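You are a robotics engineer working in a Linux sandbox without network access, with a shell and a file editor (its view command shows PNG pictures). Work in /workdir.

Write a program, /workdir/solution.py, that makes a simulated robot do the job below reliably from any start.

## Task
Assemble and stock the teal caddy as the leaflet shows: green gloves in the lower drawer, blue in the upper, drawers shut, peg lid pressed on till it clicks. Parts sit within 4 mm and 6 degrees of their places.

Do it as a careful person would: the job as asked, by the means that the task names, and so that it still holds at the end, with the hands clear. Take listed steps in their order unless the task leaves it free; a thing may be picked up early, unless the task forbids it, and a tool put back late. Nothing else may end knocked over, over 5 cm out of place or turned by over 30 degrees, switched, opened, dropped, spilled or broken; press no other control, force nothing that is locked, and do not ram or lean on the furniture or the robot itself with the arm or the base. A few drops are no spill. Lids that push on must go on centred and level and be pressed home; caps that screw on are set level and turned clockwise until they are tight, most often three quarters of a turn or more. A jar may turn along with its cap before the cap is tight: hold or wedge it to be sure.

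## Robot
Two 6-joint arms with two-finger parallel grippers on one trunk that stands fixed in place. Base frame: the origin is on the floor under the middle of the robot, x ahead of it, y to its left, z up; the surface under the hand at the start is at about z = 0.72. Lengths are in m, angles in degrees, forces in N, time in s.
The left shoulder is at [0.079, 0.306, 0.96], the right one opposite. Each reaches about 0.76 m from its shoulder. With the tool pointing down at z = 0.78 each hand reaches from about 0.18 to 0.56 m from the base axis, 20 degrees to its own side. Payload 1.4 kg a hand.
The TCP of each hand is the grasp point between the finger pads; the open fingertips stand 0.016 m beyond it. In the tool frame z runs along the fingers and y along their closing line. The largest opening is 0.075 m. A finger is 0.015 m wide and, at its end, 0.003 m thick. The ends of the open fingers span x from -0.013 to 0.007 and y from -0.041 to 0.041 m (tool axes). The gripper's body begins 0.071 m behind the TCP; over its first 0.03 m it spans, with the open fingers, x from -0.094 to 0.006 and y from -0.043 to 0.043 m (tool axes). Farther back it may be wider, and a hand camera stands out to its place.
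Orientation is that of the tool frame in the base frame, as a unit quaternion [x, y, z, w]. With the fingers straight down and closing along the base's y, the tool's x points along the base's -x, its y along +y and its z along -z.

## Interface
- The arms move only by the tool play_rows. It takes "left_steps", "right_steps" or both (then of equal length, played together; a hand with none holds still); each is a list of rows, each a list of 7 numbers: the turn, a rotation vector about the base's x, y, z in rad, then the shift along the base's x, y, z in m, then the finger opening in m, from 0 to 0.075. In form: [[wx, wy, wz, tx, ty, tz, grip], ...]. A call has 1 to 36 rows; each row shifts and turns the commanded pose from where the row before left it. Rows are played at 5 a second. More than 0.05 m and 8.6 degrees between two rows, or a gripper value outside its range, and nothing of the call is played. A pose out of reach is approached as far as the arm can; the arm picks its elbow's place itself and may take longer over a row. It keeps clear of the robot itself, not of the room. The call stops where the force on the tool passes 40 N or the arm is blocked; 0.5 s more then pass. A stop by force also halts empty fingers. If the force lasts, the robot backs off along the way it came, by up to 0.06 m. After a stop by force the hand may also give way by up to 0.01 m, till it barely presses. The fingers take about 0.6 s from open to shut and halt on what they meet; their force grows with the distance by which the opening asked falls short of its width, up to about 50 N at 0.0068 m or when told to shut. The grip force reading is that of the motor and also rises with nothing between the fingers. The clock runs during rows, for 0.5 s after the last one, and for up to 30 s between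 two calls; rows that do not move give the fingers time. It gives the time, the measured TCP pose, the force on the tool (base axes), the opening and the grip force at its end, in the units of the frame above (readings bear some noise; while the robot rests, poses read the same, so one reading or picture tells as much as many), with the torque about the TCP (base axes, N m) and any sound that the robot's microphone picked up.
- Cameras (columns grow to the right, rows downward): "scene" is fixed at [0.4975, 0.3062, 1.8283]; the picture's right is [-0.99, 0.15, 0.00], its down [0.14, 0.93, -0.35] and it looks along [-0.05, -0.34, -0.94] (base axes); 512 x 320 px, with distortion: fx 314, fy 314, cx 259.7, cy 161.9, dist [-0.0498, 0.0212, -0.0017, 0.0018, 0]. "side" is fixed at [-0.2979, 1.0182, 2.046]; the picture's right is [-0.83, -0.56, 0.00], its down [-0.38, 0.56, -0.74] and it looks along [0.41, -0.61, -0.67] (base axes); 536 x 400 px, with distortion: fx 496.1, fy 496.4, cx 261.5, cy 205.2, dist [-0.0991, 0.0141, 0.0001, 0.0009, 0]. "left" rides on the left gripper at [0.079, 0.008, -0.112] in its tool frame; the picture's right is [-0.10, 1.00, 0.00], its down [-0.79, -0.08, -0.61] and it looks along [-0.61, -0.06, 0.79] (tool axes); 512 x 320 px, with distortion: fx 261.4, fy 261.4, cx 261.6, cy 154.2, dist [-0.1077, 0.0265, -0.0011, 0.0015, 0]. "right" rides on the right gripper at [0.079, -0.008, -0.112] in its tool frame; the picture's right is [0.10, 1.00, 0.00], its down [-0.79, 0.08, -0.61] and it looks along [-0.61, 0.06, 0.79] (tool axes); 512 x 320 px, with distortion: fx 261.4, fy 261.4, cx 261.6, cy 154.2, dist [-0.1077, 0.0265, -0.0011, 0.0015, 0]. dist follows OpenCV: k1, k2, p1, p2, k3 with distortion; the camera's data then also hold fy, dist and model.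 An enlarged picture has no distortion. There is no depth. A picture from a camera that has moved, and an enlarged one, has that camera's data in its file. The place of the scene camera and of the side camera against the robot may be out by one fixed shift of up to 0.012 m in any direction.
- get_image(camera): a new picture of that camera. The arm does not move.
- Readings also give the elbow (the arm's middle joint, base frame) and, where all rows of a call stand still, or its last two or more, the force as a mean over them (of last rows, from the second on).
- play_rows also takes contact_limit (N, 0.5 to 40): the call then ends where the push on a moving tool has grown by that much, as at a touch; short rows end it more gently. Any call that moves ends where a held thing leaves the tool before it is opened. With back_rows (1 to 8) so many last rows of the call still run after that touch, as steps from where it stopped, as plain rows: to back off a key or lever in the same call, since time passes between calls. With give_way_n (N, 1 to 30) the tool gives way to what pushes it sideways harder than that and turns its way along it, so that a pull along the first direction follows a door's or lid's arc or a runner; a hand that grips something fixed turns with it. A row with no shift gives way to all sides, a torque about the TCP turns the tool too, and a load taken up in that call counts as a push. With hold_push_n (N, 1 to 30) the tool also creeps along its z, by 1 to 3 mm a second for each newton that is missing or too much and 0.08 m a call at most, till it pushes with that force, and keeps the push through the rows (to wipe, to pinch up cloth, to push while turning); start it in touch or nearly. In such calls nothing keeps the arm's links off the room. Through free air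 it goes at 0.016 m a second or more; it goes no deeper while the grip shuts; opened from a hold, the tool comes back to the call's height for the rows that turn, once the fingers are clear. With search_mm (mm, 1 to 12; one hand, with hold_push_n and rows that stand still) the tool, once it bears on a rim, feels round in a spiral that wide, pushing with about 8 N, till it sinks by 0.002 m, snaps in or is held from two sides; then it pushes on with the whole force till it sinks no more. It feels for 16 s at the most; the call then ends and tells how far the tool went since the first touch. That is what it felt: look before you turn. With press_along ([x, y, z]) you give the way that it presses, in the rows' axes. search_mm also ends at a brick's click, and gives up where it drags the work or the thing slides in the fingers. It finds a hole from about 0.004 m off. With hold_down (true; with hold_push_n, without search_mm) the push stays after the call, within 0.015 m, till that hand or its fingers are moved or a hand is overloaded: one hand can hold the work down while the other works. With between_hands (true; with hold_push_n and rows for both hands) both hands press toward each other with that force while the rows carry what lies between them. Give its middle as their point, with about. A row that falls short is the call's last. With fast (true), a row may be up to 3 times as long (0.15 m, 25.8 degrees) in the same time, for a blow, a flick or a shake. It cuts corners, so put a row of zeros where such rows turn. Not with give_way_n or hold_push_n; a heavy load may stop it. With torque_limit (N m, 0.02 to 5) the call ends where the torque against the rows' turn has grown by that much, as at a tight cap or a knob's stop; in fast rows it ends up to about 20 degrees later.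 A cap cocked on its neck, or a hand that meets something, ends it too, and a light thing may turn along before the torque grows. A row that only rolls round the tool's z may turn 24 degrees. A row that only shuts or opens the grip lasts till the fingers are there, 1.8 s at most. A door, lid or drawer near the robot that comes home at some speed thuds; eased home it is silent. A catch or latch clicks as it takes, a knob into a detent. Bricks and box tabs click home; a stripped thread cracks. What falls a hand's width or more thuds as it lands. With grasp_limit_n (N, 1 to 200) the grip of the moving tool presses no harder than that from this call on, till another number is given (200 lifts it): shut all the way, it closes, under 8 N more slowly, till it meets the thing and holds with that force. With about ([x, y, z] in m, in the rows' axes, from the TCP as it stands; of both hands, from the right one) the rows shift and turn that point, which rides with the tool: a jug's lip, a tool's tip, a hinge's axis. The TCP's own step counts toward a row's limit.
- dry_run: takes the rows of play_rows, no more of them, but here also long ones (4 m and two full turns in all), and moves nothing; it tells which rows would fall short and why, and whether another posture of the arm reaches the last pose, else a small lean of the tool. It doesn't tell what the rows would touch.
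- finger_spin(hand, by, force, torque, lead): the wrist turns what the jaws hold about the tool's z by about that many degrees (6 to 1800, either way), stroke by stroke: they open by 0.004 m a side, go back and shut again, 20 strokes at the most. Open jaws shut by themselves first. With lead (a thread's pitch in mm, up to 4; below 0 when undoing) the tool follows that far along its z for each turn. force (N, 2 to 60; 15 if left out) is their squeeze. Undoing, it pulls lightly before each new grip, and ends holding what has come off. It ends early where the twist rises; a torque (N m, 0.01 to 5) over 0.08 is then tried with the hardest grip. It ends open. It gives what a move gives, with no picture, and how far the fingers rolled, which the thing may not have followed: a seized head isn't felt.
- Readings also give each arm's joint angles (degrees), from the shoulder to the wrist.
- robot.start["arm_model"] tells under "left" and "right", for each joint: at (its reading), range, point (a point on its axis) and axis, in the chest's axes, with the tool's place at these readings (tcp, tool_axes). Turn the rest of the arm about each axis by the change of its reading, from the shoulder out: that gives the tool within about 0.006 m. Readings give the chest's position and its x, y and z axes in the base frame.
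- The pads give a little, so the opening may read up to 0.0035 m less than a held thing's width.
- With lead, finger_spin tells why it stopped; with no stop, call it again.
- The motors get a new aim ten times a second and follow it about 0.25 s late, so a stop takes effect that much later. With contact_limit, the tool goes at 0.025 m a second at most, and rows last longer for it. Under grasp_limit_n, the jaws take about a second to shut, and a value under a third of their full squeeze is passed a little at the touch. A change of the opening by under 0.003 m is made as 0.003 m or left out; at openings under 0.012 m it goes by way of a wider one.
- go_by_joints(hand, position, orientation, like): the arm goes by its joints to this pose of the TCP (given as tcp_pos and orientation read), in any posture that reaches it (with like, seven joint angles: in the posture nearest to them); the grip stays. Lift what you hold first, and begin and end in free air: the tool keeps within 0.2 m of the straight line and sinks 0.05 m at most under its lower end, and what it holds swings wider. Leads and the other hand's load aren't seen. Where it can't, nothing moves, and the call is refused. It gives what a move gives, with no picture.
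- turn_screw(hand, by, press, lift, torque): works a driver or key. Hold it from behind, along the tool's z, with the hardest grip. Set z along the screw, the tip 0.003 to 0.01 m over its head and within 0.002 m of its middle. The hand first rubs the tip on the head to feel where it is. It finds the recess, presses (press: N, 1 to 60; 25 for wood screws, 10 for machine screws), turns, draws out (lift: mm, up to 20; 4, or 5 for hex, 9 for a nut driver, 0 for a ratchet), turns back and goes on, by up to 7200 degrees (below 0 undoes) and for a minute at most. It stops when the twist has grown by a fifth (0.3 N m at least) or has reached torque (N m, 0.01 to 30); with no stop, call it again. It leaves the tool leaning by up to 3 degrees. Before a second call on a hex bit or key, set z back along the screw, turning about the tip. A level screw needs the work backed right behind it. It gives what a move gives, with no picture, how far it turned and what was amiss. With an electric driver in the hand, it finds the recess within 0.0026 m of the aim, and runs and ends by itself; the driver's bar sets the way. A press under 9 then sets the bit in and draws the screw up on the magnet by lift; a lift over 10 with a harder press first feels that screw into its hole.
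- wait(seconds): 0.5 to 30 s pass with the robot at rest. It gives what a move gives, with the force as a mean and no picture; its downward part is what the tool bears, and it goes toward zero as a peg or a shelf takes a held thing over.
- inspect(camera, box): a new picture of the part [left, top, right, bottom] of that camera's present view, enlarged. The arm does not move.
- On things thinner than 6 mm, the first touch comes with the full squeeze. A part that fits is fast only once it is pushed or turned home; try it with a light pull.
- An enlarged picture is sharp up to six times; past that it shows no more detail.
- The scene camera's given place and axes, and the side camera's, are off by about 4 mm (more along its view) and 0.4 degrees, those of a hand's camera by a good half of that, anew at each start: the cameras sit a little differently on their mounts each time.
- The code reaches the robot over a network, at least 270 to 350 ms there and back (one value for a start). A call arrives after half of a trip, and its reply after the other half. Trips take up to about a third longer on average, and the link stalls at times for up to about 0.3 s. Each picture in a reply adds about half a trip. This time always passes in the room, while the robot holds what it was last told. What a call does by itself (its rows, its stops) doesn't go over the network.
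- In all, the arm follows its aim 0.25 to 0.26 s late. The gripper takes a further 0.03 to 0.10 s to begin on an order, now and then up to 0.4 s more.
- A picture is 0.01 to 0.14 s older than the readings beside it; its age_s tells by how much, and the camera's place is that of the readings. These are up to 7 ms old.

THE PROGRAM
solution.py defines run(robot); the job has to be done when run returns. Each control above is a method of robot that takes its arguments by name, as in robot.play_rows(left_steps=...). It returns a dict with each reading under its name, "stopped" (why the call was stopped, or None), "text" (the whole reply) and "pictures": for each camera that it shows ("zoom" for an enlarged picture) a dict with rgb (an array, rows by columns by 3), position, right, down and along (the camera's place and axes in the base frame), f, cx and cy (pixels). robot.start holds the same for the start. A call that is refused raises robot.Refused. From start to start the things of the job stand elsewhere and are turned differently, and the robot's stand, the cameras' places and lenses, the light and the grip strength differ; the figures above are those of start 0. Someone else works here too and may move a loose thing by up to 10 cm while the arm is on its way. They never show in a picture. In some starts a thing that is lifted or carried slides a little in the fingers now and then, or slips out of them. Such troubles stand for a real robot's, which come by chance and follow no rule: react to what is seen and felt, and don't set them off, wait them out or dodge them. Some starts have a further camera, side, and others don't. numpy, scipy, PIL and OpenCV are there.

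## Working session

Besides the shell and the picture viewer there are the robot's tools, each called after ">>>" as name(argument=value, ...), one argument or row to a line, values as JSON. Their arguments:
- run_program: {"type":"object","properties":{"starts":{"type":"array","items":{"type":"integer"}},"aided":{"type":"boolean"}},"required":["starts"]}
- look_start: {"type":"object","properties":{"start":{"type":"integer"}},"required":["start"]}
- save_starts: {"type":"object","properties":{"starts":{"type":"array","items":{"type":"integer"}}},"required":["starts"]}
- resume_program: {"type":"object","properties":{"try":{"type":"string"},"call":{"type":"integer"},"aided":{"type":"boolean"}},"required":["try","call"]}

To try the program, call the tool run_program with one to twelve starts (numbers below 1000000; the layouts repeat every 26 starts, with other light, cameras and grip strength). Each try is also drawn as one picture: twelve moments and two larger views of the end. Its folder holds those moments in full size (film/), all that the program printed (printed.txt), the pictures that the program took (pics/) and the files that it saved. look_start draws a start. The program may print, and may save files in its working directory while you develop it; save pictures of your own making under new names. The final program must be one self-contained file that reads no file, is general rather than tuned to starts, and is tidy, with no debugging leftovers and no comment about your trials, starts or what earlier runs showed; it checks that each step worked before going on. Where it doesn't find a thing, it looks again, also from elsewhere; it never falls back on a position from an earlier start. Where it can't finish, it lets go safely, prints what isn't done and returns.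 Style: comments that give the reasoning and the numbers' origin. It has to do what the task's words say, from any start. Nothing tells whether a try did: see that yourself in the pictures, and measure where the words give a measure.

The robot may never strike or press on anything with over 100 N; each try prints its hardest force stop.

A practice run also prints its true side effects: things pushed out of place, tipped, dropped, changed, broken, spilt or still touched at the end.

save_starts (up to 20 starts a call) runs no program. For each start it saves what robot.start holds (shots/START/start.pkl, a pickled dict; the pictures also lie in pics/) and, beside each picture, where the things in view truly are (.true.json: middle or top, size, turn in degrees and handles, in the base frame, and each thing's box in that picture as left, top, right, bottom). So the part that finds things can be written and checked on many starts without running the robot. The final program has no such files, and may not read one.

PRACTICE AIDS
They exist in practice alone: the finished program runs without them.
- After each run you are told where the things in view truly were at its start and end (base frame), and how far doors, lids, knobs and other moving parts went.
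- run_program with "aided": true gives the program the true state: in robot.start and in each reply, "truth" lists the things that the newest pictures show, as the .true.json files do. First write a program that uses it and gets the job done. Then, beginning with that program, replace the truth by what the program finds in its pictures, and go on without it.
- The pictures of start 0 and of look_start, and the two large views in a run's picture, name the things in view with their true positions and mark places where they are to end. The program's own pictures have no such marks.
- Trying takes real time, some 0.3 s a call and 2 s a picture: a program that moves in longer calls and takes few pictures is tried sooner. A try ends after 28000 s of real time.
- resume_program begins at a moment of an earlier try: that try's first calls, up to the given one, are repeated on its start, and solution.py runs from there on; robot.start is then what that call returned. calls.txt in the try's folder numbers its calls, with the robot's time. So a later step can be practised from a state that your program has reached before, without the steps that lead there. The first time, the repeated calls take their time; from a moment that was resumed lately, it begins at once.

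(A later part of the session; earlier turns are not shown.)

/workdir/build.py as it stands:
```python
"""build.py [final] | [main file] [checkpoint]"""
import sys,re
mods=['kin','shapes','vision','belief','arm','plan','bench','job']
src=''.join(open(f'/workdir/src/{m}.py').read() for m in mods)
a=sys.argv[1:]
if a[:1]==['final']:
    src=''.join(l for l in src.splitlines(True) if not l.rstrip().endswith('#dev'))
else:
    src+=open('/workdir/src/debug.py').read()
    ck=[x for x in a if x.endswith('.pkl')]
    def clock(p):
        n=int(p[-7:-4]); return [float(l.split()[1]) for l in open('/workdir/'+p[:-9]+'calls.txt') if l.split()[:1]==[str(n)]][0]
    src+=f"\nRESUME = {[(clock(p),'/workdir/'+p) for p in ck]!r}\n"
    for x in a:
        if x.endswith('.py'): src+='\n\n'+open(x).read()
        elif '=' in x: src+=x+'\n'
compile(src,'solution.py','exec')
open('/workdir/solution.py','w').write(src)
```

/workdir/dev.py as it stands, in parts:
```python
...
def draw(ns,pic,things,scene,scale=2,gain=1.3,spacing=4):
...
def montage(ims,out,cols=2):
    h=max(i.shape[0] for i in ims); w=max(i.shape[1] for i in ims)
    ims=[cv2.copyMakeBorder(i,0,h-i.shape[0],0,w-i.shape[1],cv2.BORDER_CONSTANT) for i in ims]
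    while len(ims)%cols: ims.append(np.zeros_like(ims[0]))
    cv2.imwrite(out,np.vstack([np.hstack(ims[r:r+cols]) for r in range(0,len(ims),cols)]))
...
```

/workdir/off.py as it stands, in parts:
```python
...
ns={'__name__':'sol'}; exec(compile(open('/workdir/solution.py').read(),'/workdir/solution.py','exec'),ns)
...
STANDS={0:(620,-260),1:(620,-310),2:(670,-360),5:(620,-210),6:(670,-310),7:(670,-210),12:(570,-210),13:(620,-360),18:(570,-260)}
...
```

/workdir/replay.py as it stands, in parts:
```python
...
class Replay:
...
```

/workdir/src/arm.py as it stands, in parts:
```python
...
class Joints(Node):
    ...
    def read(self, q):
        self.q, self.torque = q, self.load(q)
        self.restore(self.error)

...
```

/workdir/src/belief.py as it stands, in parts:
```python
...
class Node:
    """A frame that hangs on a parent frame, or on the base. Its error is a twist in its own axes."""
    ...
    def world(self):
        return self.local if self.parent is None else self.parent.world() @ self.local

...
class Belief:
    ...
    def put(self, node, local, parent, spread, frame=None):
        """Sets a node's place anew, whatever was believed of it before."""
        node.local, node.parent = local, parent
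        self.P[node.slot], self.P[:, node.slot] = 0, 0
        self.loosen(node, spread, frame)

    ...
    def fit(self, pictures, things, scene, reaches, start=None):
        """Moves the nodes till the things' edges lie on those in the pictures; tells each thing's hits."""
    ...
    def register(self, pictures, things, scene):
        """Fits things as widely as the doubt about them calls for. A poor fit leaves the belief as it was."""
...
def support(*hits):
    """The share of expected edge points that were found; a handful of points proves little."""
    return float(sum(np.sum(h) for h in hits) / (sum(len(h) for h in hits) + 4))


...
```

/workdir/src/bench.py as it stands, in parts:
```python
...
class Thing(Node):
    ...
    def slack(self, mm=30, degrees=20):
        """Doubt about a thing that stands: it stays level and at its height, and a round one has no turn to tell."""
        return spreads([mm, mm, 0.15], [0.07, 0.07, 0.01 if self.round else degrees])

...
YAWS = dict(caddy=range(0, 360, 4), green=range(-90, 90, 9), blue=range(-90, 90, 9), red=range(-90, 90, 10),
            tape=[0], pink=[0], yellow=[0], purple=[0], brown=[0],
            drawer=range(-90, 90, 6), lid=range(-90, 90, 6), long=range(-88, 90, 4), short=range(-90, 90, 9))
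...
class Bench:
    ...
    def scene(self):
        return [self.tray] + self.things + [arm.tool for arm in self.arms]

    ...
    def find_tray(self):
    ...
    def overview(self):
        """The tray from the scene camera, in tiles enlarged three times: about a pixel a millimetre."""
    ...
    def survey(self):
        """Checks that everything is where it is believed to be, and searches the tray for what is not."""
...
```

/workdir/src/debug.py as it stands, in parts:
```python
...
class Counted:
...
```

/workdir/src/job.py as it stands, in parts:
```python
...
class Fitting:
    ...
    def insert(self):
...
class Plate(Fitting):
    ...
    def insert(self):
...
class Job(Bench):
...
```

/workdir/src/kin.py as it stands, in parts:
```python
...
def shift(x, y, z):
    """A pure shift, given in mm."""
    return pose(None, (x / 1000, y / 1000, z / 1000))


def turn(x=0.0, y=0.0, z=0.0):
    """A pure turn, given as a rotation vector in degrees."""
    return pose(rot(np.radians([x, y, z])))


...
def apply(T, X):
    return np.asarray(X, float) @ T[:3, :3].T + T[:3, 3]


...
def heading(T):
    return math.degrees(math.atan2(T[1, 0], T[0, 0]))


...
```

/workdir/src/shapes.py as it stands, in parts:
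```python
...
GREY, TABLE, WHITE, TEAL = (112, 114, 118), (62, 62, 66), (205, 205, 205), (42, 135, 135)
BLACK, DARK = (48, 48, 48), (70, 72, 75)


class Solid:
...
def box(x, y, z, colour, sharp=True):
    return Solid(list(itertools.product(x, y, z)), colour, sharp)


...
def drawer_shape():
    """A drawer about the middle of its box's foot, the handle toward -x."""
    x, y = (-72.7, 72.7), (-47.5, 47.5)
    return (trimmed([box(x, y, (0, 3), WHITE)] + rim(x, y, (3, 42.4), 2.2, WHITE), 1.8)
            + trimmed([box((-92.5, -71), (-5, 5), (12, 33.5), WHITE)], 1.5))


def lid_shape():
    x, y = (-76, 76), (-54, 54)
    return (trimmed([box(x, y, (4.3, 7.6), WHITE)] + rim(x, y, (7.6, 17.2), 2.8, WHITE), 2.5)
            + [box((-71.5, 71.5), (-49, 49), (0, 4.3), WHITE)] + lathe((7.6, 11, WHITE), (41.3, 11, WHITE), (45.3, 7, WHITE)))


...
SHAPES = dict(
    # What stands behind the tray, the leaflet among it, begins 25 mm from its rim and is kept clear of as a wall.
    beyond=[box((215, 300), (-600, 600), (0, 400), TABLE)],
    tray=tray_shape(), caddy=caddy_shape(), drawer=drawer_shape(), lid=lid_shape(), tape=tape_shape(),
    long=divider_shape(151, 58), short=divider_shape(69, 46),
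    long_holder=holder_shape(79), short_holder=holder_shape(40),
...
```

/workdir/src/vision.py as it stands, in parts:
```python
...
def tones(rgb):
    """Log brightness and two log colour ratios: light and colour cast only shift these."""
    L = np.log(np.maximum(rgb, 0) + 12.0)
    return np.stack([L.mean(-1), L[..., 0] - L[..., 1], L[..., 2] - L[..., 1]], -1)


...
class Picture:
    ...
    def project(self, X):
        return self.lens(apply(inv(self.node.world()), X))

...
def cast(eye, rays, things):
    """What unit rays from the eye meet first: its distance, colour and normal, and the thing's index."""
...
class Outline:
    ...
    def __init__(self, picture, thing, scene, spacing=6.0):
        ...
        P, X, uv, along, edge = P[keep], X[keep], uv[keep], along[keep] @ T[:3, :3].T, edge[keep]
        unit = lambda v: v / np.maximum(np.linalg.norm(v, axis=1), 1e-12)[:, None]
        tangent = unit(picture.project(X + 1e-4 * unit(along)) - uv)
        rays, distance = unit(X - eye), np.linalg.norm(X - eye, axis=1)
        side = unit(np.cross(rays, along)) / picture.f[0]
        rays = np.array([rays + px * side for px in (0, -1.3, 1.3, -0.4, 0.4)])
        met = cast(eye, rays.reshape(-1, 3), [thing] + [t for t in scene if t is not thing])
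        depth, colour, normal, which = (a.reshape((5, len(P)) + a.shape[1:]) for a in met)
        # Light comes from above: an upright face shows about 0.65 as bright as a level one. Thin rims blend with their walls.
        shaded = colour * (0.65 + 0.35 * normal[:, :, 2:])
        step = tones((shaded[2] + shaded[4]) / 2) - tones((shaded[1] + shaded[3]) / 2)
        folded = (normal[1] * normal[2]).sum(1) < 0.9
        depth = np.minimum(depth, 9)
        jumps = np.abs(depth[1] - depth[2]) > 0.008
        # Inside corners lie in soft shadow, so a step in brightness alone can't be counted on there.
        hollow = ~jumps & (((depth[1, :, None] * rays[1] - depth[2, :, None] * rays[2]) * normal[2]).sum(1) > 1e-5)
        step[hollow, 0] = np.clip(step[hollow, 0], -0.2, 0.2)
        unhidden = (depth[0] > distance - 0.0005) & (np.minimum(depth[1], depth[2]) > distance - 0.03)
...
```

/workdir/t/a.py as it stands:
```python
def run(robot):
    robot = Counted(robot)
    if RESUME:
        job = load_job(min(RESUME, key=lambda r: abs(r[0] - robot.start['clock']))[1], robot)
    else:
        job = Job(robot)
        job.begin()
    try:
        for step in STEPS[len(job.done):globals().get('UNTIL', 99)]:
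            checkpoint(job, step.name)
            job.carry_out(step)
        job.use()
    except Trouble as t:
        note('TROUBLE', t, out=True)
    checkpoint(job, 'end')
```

```bash
cd /workdir
cat > ovs.py <<'E'
"""Caches tray fit + overview of recorded runs, for survey tests."""
from off import *
from replay import Replay
import io
ns['note']=lambda *a,out=False: None; ns['DEV'].show=False
def stand(n):
    n%=26
    for k,v in {0:(0,4,15),1:(1,3,11),2:(2,),5:(5,9,16,20,24),6:(6,17,19,25),7:(7,8,22,23),12:(10,12,14,21),13:(13,),18:(18,)}.items():
        if n in v: return STANDS[k]
def opened(d):
    r=Replay('/workdir/runs/'+d); job=Job(Counted(r)); job.find_tray(); pic=job.overview(); job.overview=lambda: pic
    return job,pic
RUNS=sorted(os.path.basename(d) for p in ('018','026','027') for d in glob.glob(f'/workdir/runs/{p}_*'))
if __name__=='__main__':
    ims=[]
    for d in RUNS:
        job,pic=opened(d); x,y=stand(int(d.split('start')[1]))
        print(d,(job.tray.world()[:2,3]*1000-(x-90,y+205)).round(),round(heading(job.tray.world()),1),job.overhead.world()[:3,3].round(2),pic.size)
        ims.append(cv2.resize(pic.raw['rgb'][:,:,::-1],None,fx=.55,fy=.55,interpolation=cv2.INTER_AREA))
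    montage(ims,'/workdir/v/ovs.jpg',4)
E
python3 ovs.py
```

```text
Traceback (most recent call last):
  File "/workdir/ovs.py", line 3, in <module>
    from replay import Replay
  File "/workdir/replay.py", line 3, in <module>
    d=os.path.abspath(sys.argv[1])
                      ~~~~~~~~^^^
IndexError: list index out of range
```

View /workdir/v/ovs.jpg

```text
The path /workdir/v/ovs.jpg does not exist. Please provide a valid path.
```

```bash
cd /workdir && sed -i 's/^d=os.path.abspath(sys.argv\[1\])$//; s/^    ns={.__name__.:.sol.}; exec/    d=os.path.abspath(sys.argv[1])\n&/' replay.py && python3 ovs.py
```

```text
018_start10 [18. -7.] -0.1 [0.15 0.17 1.8 ] [854 699]
018_start12 [-2. -4.] 0.1 [0.23 0.07 1.8 ] [826 752]
018_start14 [  3. -18.] -0.1 [0.22 0.18 1.79] [570 607]
018_start21 [-3.  6.] -0.4 [0.25 0.17 1.81] [682 745]
026_start0 [-2. -6.] -0.5 [0.5  0.31 1.83] [518 717]
```

View /workdir/v/ovs.jpg

```text
The path /workdir/v/ovs.jpg does not exist. Please provide a valid path.
```

```bash
cd /workdir && sed -i "s#glob.glob(f'/workdir/runs/{p}_\*'))#glob.glob(f'/workdir/runs/{p}_*') if d[-10:]!='026_start2')#" ovs.py && python3 ovs.py
```

```text
018_start10 [18. -7.] -0.1 [0.15 0.17 1.8 ] [854 699]
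018_start12 [-2. -4.] 0.1 [0.23 0.07 1.8 ] [826 752]
018_start14 [  3. -18.] -0.1 [0.22 0.18 1.79] [570 607]
018_start21 [-3.  6.] -0.4 [0.25 0.17 1.81] [682 745]
026_start0 [-2. -6.] -0.5 [0.5  0.31 1.83] [518 717]
026_start6 [14. -1.] 0.0 [0.32 0.08 1.85] [639 604]
026_start7 [7. 5.] -0.2 [ 0.27 -0.03  1.88] [678 552]
027_start100 [4. 0.] -0.2 [ 0.16 -0.11  2.21] [754 552]
027_start101 [-2. 13.] -0.4 [0.37 0.09 1.83] [659 567]
027_start102 [  2. -20.] -0.3 [0.15 0.17 1.78] [716 619]
027_start103 [-1.  3.] -0.4 [ 0.25 -0.15  1.89] [872 668]
027_start104 [11.  4.] -0.0 [0.57 0.12 1.84] [737 832]
027_start105 [-11.  -9.] 0.2 [0.36 0.03 1.8 ] [625 775]
027_start106 [3. 8.] -0.4 [ 0.29 -0.23  1.86] [815 607]
027_start109 [ 8. -4.] -0.3 [0.29 0.22 1.8 ] [608 628]
027_start110 [3. 7.] -0.3 [ 0.03 -0.03  1.49] [815 522]
027_start114 [ 9. -6.] 0.1 [0.61 0.29 1.79] [673 735]
027_start117 [1. 5.] -0.3 [0.32 0.12 1.77] [661 766]
027_start122 [7. 2.] -0.1 [ 0.66 -0.01  1.81] [925 648]
```

View /workdir/v/ovs.jpg

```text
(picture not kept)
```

```bash
cd /workdir && cat > sv.py <<'E'
"""sv.py [runs...]: offline survey on recorded pictures; compares with the layout"""
import os; os.environ['OMP_NUM_THREADS']=os.environ['OPENBLAS_NUM_THREADS']='1'
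from ovs import *
cv2.setNumThreads(0)
def one(d):
    log=[]; ns['note']=lambda *a,out=False: log.append(a)
    t=time.time(); job,pic=opened(d); job.survey()
    c=job.tray.world(); bad=[m.kind+' missing' for m in job.missing]; low=[]
    for a in log:
        if a[0]=='found':
            kind,score,p,h=a[1:5]; e=min(np.hypot(*(p-c[:2,3]*1000-np.subtract(q,(-90,205)))) for q in LAY[kind]); low.append((round(score,2),kind))
            if e>9 or (len(YAWS[kind])>1 and abs((h+90)%180-90 if kind not in('drawer','caddy') else h)>4): bad.append(f'{kind} {score:.2f} off {e:.0f} {h:.0f}')
    return ' '.join(map(str,(d,'%.0fs'%(time.time()-t),*[f'{k}:{s}' for s,k in sorted(low)[:3]],bad or '')))
import multiprocessing
with multiprocessing.Pool(2) as p:
    for l in p.imap(one,sys.argv[1:] or RUNS): print(l,flush=True)
E
sed -i 's/shows about 0.65 as bright/shows about half as bright/; s/colour \* (0.65 + 0.35 \* normal/colour * (0.5 + 0.5 * normal/' src/vision.py; python3 build.py t/a.py; time python3 sv.py
```

```text
018_start10 17s lid:0.59 short:0.61 drawer:0.63 ['long 0.84 off 571 0', 'drawer 0.68 off 360 0', 'short 0.61 off 409 -90', 'short 0.85 off 370 0']
018_start12 17s lid:0.52 drawer:0.54 drawer:0.68 ['short 0.84 off 407 -90', 'lid 0.52 off 33 -90']
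018_start14 14s brown:0.64 lid:0.64 red:0.67 ['drawer missing', 'lid 0.64 off 642 0']
018_start21 15s lid:0.57 caddy:0.63 brown:0.65 
026_start0 13s drawer:0.58 pink:0.61 brown:0.67 ['lid 0.69 off 502 -0', 'drawer 0.58 off 491 179']
026_start6 14s lid:0.56 drawer:0.62 caddy:0.63 
026_start7 15s caddy:0.65 pink:0.65 drawer:0.67 ['drawer missing', 'lid missing']
027_start100 16s lid:0.61 caddy:0.66 pink:0.72 ['drawer missing']
027_start101 14s lid:0.49 drawer:0.61 caddy:0.69 
027_start102 17s lid:0.48 brown:0.61 drawer:0.62 ['long 0.82 off 14 -1']
027_start103 14s caddy:0.61 lid:0.7 pink:0.71 
027_start104 18s caddy:0.65 lid:0.67 brown:0.69 ['drawer 0.89 off 490 180', 'lid 0.67 off 633 -0']
027_start105 13s brown:0.65 caddy:0.65 lid:0.71 
027_start106 13s drawer:0.58 caddy:0.66 pink:0.66 ['long 0.91 off 22 -0']
027_start109 15s lid:0.49 brown:0.6 red:0.68 
027_start110 12s caddy:0.61 lid:0.64 drawer:0.65 ['lid 0.64 off 9 -1']
027_start114 13s brown:0.63 caddy:0.64 red:0.7 
027_start117 11s brown:0.59 pink:0.6 drawer:0.61 ['lid 0.64 off 635 -0', 'drawer 0.61 off 495 180']
027_start122 13s drawer:0.58 brown:0.65 caddy:0.67 
real	2m23.644s
user	4m34.879s
sys	0m0.466s
```

```bash
cd /workdir && cat > /tmp/n1.py <<'E'
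import sys; sys.path.insert(0,'/workdir')
import os; os.environ['OMP_NUM_THREADS']=os.environ['OPENBLAS_NUM_THREADS']='1'
from ovs import *
cv2.setNumThreads(0)
W=float(os.environ.get('W',4)); SH=float(os.environ.get('SH',0.5))
def detail(rgb):
    t=tones(rgb).astype(np.float32); return t-cv2.GaussianBlur(t,(0,0),W)
def resemblance(pic,thing,scene,dbg=None):
    cam=pic.node.world()
    uv=pic.project(apply(thing.world(),np.vstack([s.corners for s in thing.solids])))
    lo,hi=np.maximum(uv.min(0)-10,0).astype(int),np.minimum(uv.max(0)+10,pic.size).astype(int)
    px=np.dstack(np.meshgrid(*map(np.arange,lo,hi)))
    rays=np.c_[((px-pic.centre)/pic.f).reshape(-1,2),np.ones(px.size//2)]@cam[:3,:3].T
    rays/=np.linalg.norm(rays,axis=1)[:,None]
    _,col,n,which=cast(cam[:3,3],rays,[thing]+scene)
    sh=(col*(SH+(1-SH)*n[:,2:])).reshape(px.shape[:2]+(3,)).astype(np.float32)
    a=detail(cv2.GaussianBlur(sh,(0,0),1.1)); b=detail(pic.rgb[lo[1]:hi[1],lo[0]:hi[0]])
    m=cv2.dilate((which==0).reshape(px.shape[:2]).astype(np.uint8),np.ones((9,9)))>0
    if dbg is not None: dbg+= [np.clip(128+300*x*m[...,None],0,255)[...,[0,0,0]].astype(np.uint8) for x in (a,b)]
    a,b=a[m].ravel(),b[m].ravel()
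    return a@b/np.sqrt((a@a)*(b@b)), a@b/np.sqrt(a@a)
def climb(pic,th,scene):
    best=resemblance(pic,th,scene)
    for st in 2,1,0.5:
        better=True
        while better:
            better=False
            for D in [shift(st,0,0),shift(-st,0,0),shift(0,st,0),shift(0,-st,0)]:
                T=th.local; th.local=T@D; r=resemblance(pic,th,scene)
                if r[1]>best[1]: best,better=r,True
                else: th.local=T
    return best
def one(d):
    job,pic=opened(d); job.belief.register([pic],[job.tray],job.scene()); out=[d]; dbg=[]
    at=lambda q,yaw=0,dx=0,dy=0: job.tray.world()@shift(q[0]+90+dx,q[1]-205+dy,0)@turn(z=yaw)
    D,L=LAY['drawer'][0],LAY['lid'][0]
    for name,kind,T in [('D','drawer',at(D)),('D180','drawer',at(D,180)),('l@D','lid',at(D)),('p@D','long',at(D,0,0,46)),('|L','lid',at(L)),('d@L','drawer',at(L)),('|P','long',at((0,0))),('s@P','short',at((0,0),0,-40)),('|S','short',at(LAY['short'][1])),('|pink','pink',at(LAY['pink'][0])),('brown','brown',at(LAY['brown'][0]))]:
        th=Node(T,None,SHAPES[kind]); r=climb(pic,th,[job.tray]); out.append(f'{name} {r[0]:.2f}/{r[1]:.1f}')
        if name in('D','|L','|P'): resemblance(pic,th,[job.tray],dbg)
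    return ' '.join(out),dbg
import multiprocessing
ims=[]
with multiprocessing.Pool(2) as p:
    for l,dbg in p.imap(one,RUNS[::2]): print(l,flush=True); ims+=dbg
montage(ims[:36],'/workdir/v/n1.png',6)
E
time python3 /tmp/n1.py
```

```text
018_start10 D 0.47/7.9 D180 0.39/6.6 l@D 0.35/5.9 p@D 0.82/8.3 |L 0.13/1.6 d@L 0.03/0.4 |P 0.67/6.3 s@P 0.62/4.0 |S 0.73/5.4 |pink 0.50/4.5 brown 0.62/4.4
018_start14 D 0.46/5.6 D180 0.36/4.4 l@D 0.22/2.7 p@D 0.70/5.1 |L 0.50/4.6 d@L 0.40/3.6 |P 0.65/5.0 s@P 0.58/3.2 |S 0.75/4.3 |pink 0.59/4.6 brown 0.72/4.0
026_start0 D 0.62/7.7 D180 0.55/6.8 l@D 0.17/2.1 p@D 0.80/5.4 |L 0.59/5.6 d@L 0.34/3.0 |P 0.73/6.0 s@P 0.72/4.1 |S 0.76/4.5 |pink 0.62/5.2 brown 0.79/5.3
026_start7 D 0.57/7.5 D180 0.49/6.4 l@D 0.43/5.5 p@D 0.74/6.1 |L 0.50/5.1 d@L 0.11/1.0 |P 0.68/6.1 s@P 0.66/4.4 |S 0.90/7.0 |pink 0.45/2.8 brown 0.69/4.0
027_start101 D 0.62/7.9 D180 0.52/6.7 l@D 0.35/4.5 p@D 0.74/5.7 |L 0.53/4.8 d@L 0.35/2.9 |P 0.71/5.0 s@P 0.63/3.2 |S 0.85/5.1 |pink 0.52/3.6 brown 0.79/4.7
027_start103 D 0.48/7.4 D180 0.42/6.4 l@D 0.30/4.4 p@D 0.12/1.1 |L 0.29/3.7 d@L 0.20/2.6 |P 0.71/9.2 s@P 0.64/6.4 |S 0.90/9.4 |pink 0.49/3.3 brown 0.70/5.2
027_start105 D 0.54/8.1 D180 0.46/6.7 l@D 0.11/1.6 p@D 0.74/6.6 |L 0.53/5.3 d@L 0.19/1.8 |P 0.68/5.3 s@P 0.63/3.5 |S 0.80/5.1 |pink 0.53/3.8 brown 0.77/4.9
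027_start109 D 0.50/5.7 D180 0.24/2.6 l@D 0.28/3.2 p@D 0.77/5.2 |L 0.52/4.5 d@L 0.43/3.5 |P 0.68/4.9 s@P 0.61/3.3 |S 0.78/4.3 |pink 0.60/4.7 brown 0.72/4.3
027_start114 D 0.55/7.9 D180 0.33/4.4 l@D 0.48/6.9 p@D 0.81/6.6 |L 0.31/3.1 d@L 0.41/4.0 |P 0.73/6.0 s@P 0.70/4.1 |S 0.77/4.8 |pink 0.59/4.7 brown 0.76/4.6
027_start122 D 0.64/12.1 D180 0.60/11.3 l@D 0.25/4.7 p@D 0.73/8.2 |L 0.30/4.1 d@L 0.28/3.7 |P 0.68/6.6 s@P 0.70/4.4 |S 0.78/6.6 |pink 0.53/3.7 brown 0.68/4.7
real	0m48.648s
user	1m23.229s
sys	0m9.814s
```

View /workdir/v/n1.png

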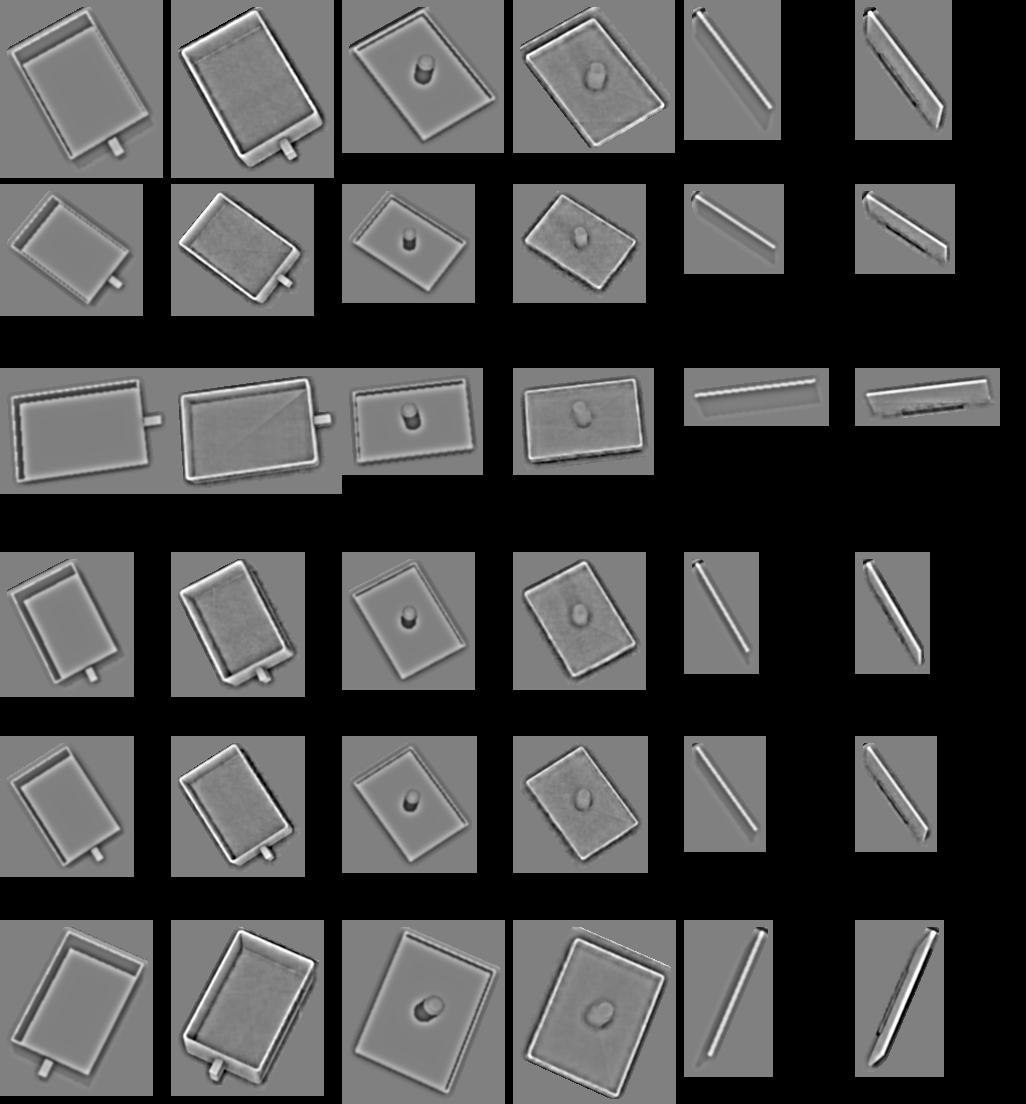

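```bash
cd /workdir && python3 - <<'E'
def sub(f,a,b,n=1):
    s=open(f).read(); assert a in s,(f,a); open(f,'w').write(s.replace(a,b,n))
sub('src/shapes.py',"BLACK, DARK = (48, 48, 48), (70, 72, 75)","BLACK, DARK = (48, 48, 48), (70, 72, 75)\n# A white floor between walls gets less light than their rims.\nSHELTERED = (135, 135, 135)")
sub('src/shapes.py',"box(x, y, (0, 3), WHITE)] + rim","box(x, y, (0, 3), SHELTERED)] + rim")
sub('src/shapes.py',"box(x, y, (4.3, 7.6), WHITE)] + rim","box(x, y, (4.3, 7.6), SHELTERED)] + rim")
sub('src/vision.py',"shows about half as bright","shows about 0.6 as bright")
sub('src/vision.py',"(0.5 + 0.5 * normal","(0.6 + 0.4 * normal")
E
python3 build.py t/a.py; SH=0.6 W=3 python3 /tmp/n1.py; python3 sv.py
```

```text
018_start10 D 0.81/11.5 D180 0.71/10.0 l@D 0.62/8.6 p@D 0.82/7.1 |L 0.60/6.3 d@L 0.34/3.6 |P 0.78/6.1 s@P 0.78/4.2 |S 0.84/5.2 |pink 0.54/3.9 brown 0.63/3.6
018_start14 D 0.74/8.1 D180 0.26/2.4 l@D 0.48/5.2 p@D 0.69/4.6 |L 0.55/4.3 d@L 0.30/2.3 |P 0.74/4.8 s@P 0.77/3.6 |S 0.85/4.1 |pink 0.63/3.9 brown 0.72/3.4
026_start0 D 0.84/8.7 D180 0.72/7.4 l@D 0.45/4.6 p@D 0.75/4.0 |L 0.59/4.6 d@L 0.15/1.1 |P 0.81/5.7 s@P 0.84/4.0 |S 0.83/4.1 |pink 0.59/3.9 brown 0.80/4.2
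026_start7 D 0.74/7.8 D180 0.61/6.4 l@D 0.23/2.3 p@D 0.71/4.7 |L 0.65/5.4 d@L -0.01/-0.0 |P 0.79/5.8 s@P 0.79/4.1 |S 0.93/6.1 |pink 0.53/2.5 brown 0.74/3.5
027_start101 D 0.78/8.5 D180 0.61/6.6 l@D 0.42/4.5 p@D 0.73/5.0 |L 0.55/4.2 d@L 0.23/1.7 |P 0.82/4.8 s@P 0.79/3.4 |S 0.93/4.7 |pink 0.55/3.0 brown 0.81/4.0
027_start103 D 0.67/8.4 D180 0.57/7.1 l@D 0.16/1.9 p@D 0.15/1.1 |L 0.50/5.5 d@L 0.37/4.1 |P 0.82/8.6 s@P 0.77/5.8 |S 0.93/8.0 |pink 0.56/3.0 brown 0.75/4.5
027_start105 D 0.78/10.0 D180 0.26/2.8 l@D 0.47/5.9 p@D 0.73/5.7 |L 0.60/5.0 d@L -0.08/-0.6 |P 0.80/5.2 s@P 0.79/3.6 |S 0.89/4.8 |pink 0.55/3.1 brown 0.79/4.1
027_start109 D 0.80/7.9 D180 0.64/6.3 l@D 0.51/4.9 p@D 0.79/4.7 |L 0.62/4.4 d@L 0.08/0.6 |P 0.76/4.5 s@P 0.81/3.4 |S 0.87/4.0 |pink 0.64/3.9 brown 0.76/3.6
027_start114 D 0.83/9.9 D180 0.75/8.9 l@D 0.43/5.2 p@D 0.78/5.3 |L 0.62/5.2 d@L 0.36/3.0 |P 0.82/5.6 s@P 0.84/4.0 |S 0.86/4.4 |pink 0.62/3.8 brown 0.77/3.7
027_start122 D 0.82/12.6 D180 0.23/3.4 l@D 0.51/7.8 p@D 0.72/6.6 |L 0.59/7.0 d@L 0.40/4.5 |P 0.83/6.5 s@P 0.84/4.2 |S 0.89/6.0 |pink 0.58/3.2 brown 0.69/3.9
018_start10 13s caddy:0.59 lid:0.62 brown:0.72 ['short 0.77 off 13 -0']
018_start12 16s drawer:0.67 caddy:0.69 red:0.69 ['lid missing']
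018_start14 18s lid:0.46 pink:0.67 red:0.67 
018_start21 14s lid:0.57 caddy:0.64 brown:0.72 ['lid 0.57 off 13 -2']
026_start0 13s lid:0.59 brown:0.72 caddy:0.72 ['drawer 0.75 off 3 180']
026_start6 13s lid:0.64 caddy:0.67 brown:0.71 
026_start7 14s drawer:0.47 drawer:0.6 lid:0.65 ['long 0.85 off 446 -0']
027_start100 16s drawer:0.67 caddy:0.7 drawer:0.71 
027_start101 13s lid:0.61 drawer:0.62 caddy:0.68 
027_start102 16s lid:0.51 brown:0.67 caddy:0.7 
027_start103 14s caddy:0.62 lid:0.67 pink:0.7 ['short 0.81 off 13 -0']
027_start104 14s caddy:0.65 lid:0.71 pink:0.72 
027_start105 12s lid:0.65 caddy:0.66 brown:0.73 
027_start106 14s drawer:0.62 lid:0.65 caddy:0.66 ['lid 0.65 off 10 -1']
027_start109 15s red:0.65 brown:0.66 caddy:0.68 ['lid missing']
027_start110 14s lid:0.5 caddy:0.62 pink:0.69 ['short 0.75 off 20 -4']
027_start114 13s lid:0.64 caddy:0.66 pink:0.68 ['lid 0.64 off 15 -0']
027_start117 14s lid:0.53 pink:0.59 brown:0.65 
027_start122 14s caddy:0.67 brown:0.75 drawer:0.76 
```

```bash
cd /workdir && cat > /tmp/d2.py <<'E'
import sys; sys.path.insert(0,'/workdir')
from ovs import *
kind=sys.argv[1]; ims=[]
for d in sys.argv[2:]:
    job,pic=opened(d); job.belief.register([pic],[job.tray],job.scene())
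    th=[t for t in job.missing if t.kind==kind][0]; q=LAY[kind][0]
    job.belief.put(th,job.tray.world()@shift(q[0]+90,q[1]-205,0),None,th.slack())
    h=job.belief.fit([pic],[th],job.scene(),(6,4))
    print('true',(th.world()[:2,3]-job.tray.world()[:2,3])*1000+(-90,205),heading(th.world()),support(h[th]),len(h[th]))
    im=draw(ns,pic,[th],job.scene(),scale=3,gain=1.3); u,v=(pic.project(th.world()[None,:3,3])[0]*3).astype(int)
    ims.append(im[max(v-260,0):v+240,max(u-250,0):u+250])
montage(ims,'/workdir/v/d1.png',len(ims))
E
python3 /tmp/d2.py lid 018_start12 027_start109 027_start114
```

```text
true [   5.8  -102.82] -0.29423527247729864 0.38358960958212107 112
true [   5.19 -104.02] -0.09512357419089312 0.43841476922615497 69
true [   3.18 -106.95] -0.6184758685470488 0.6280139017659825 142
```

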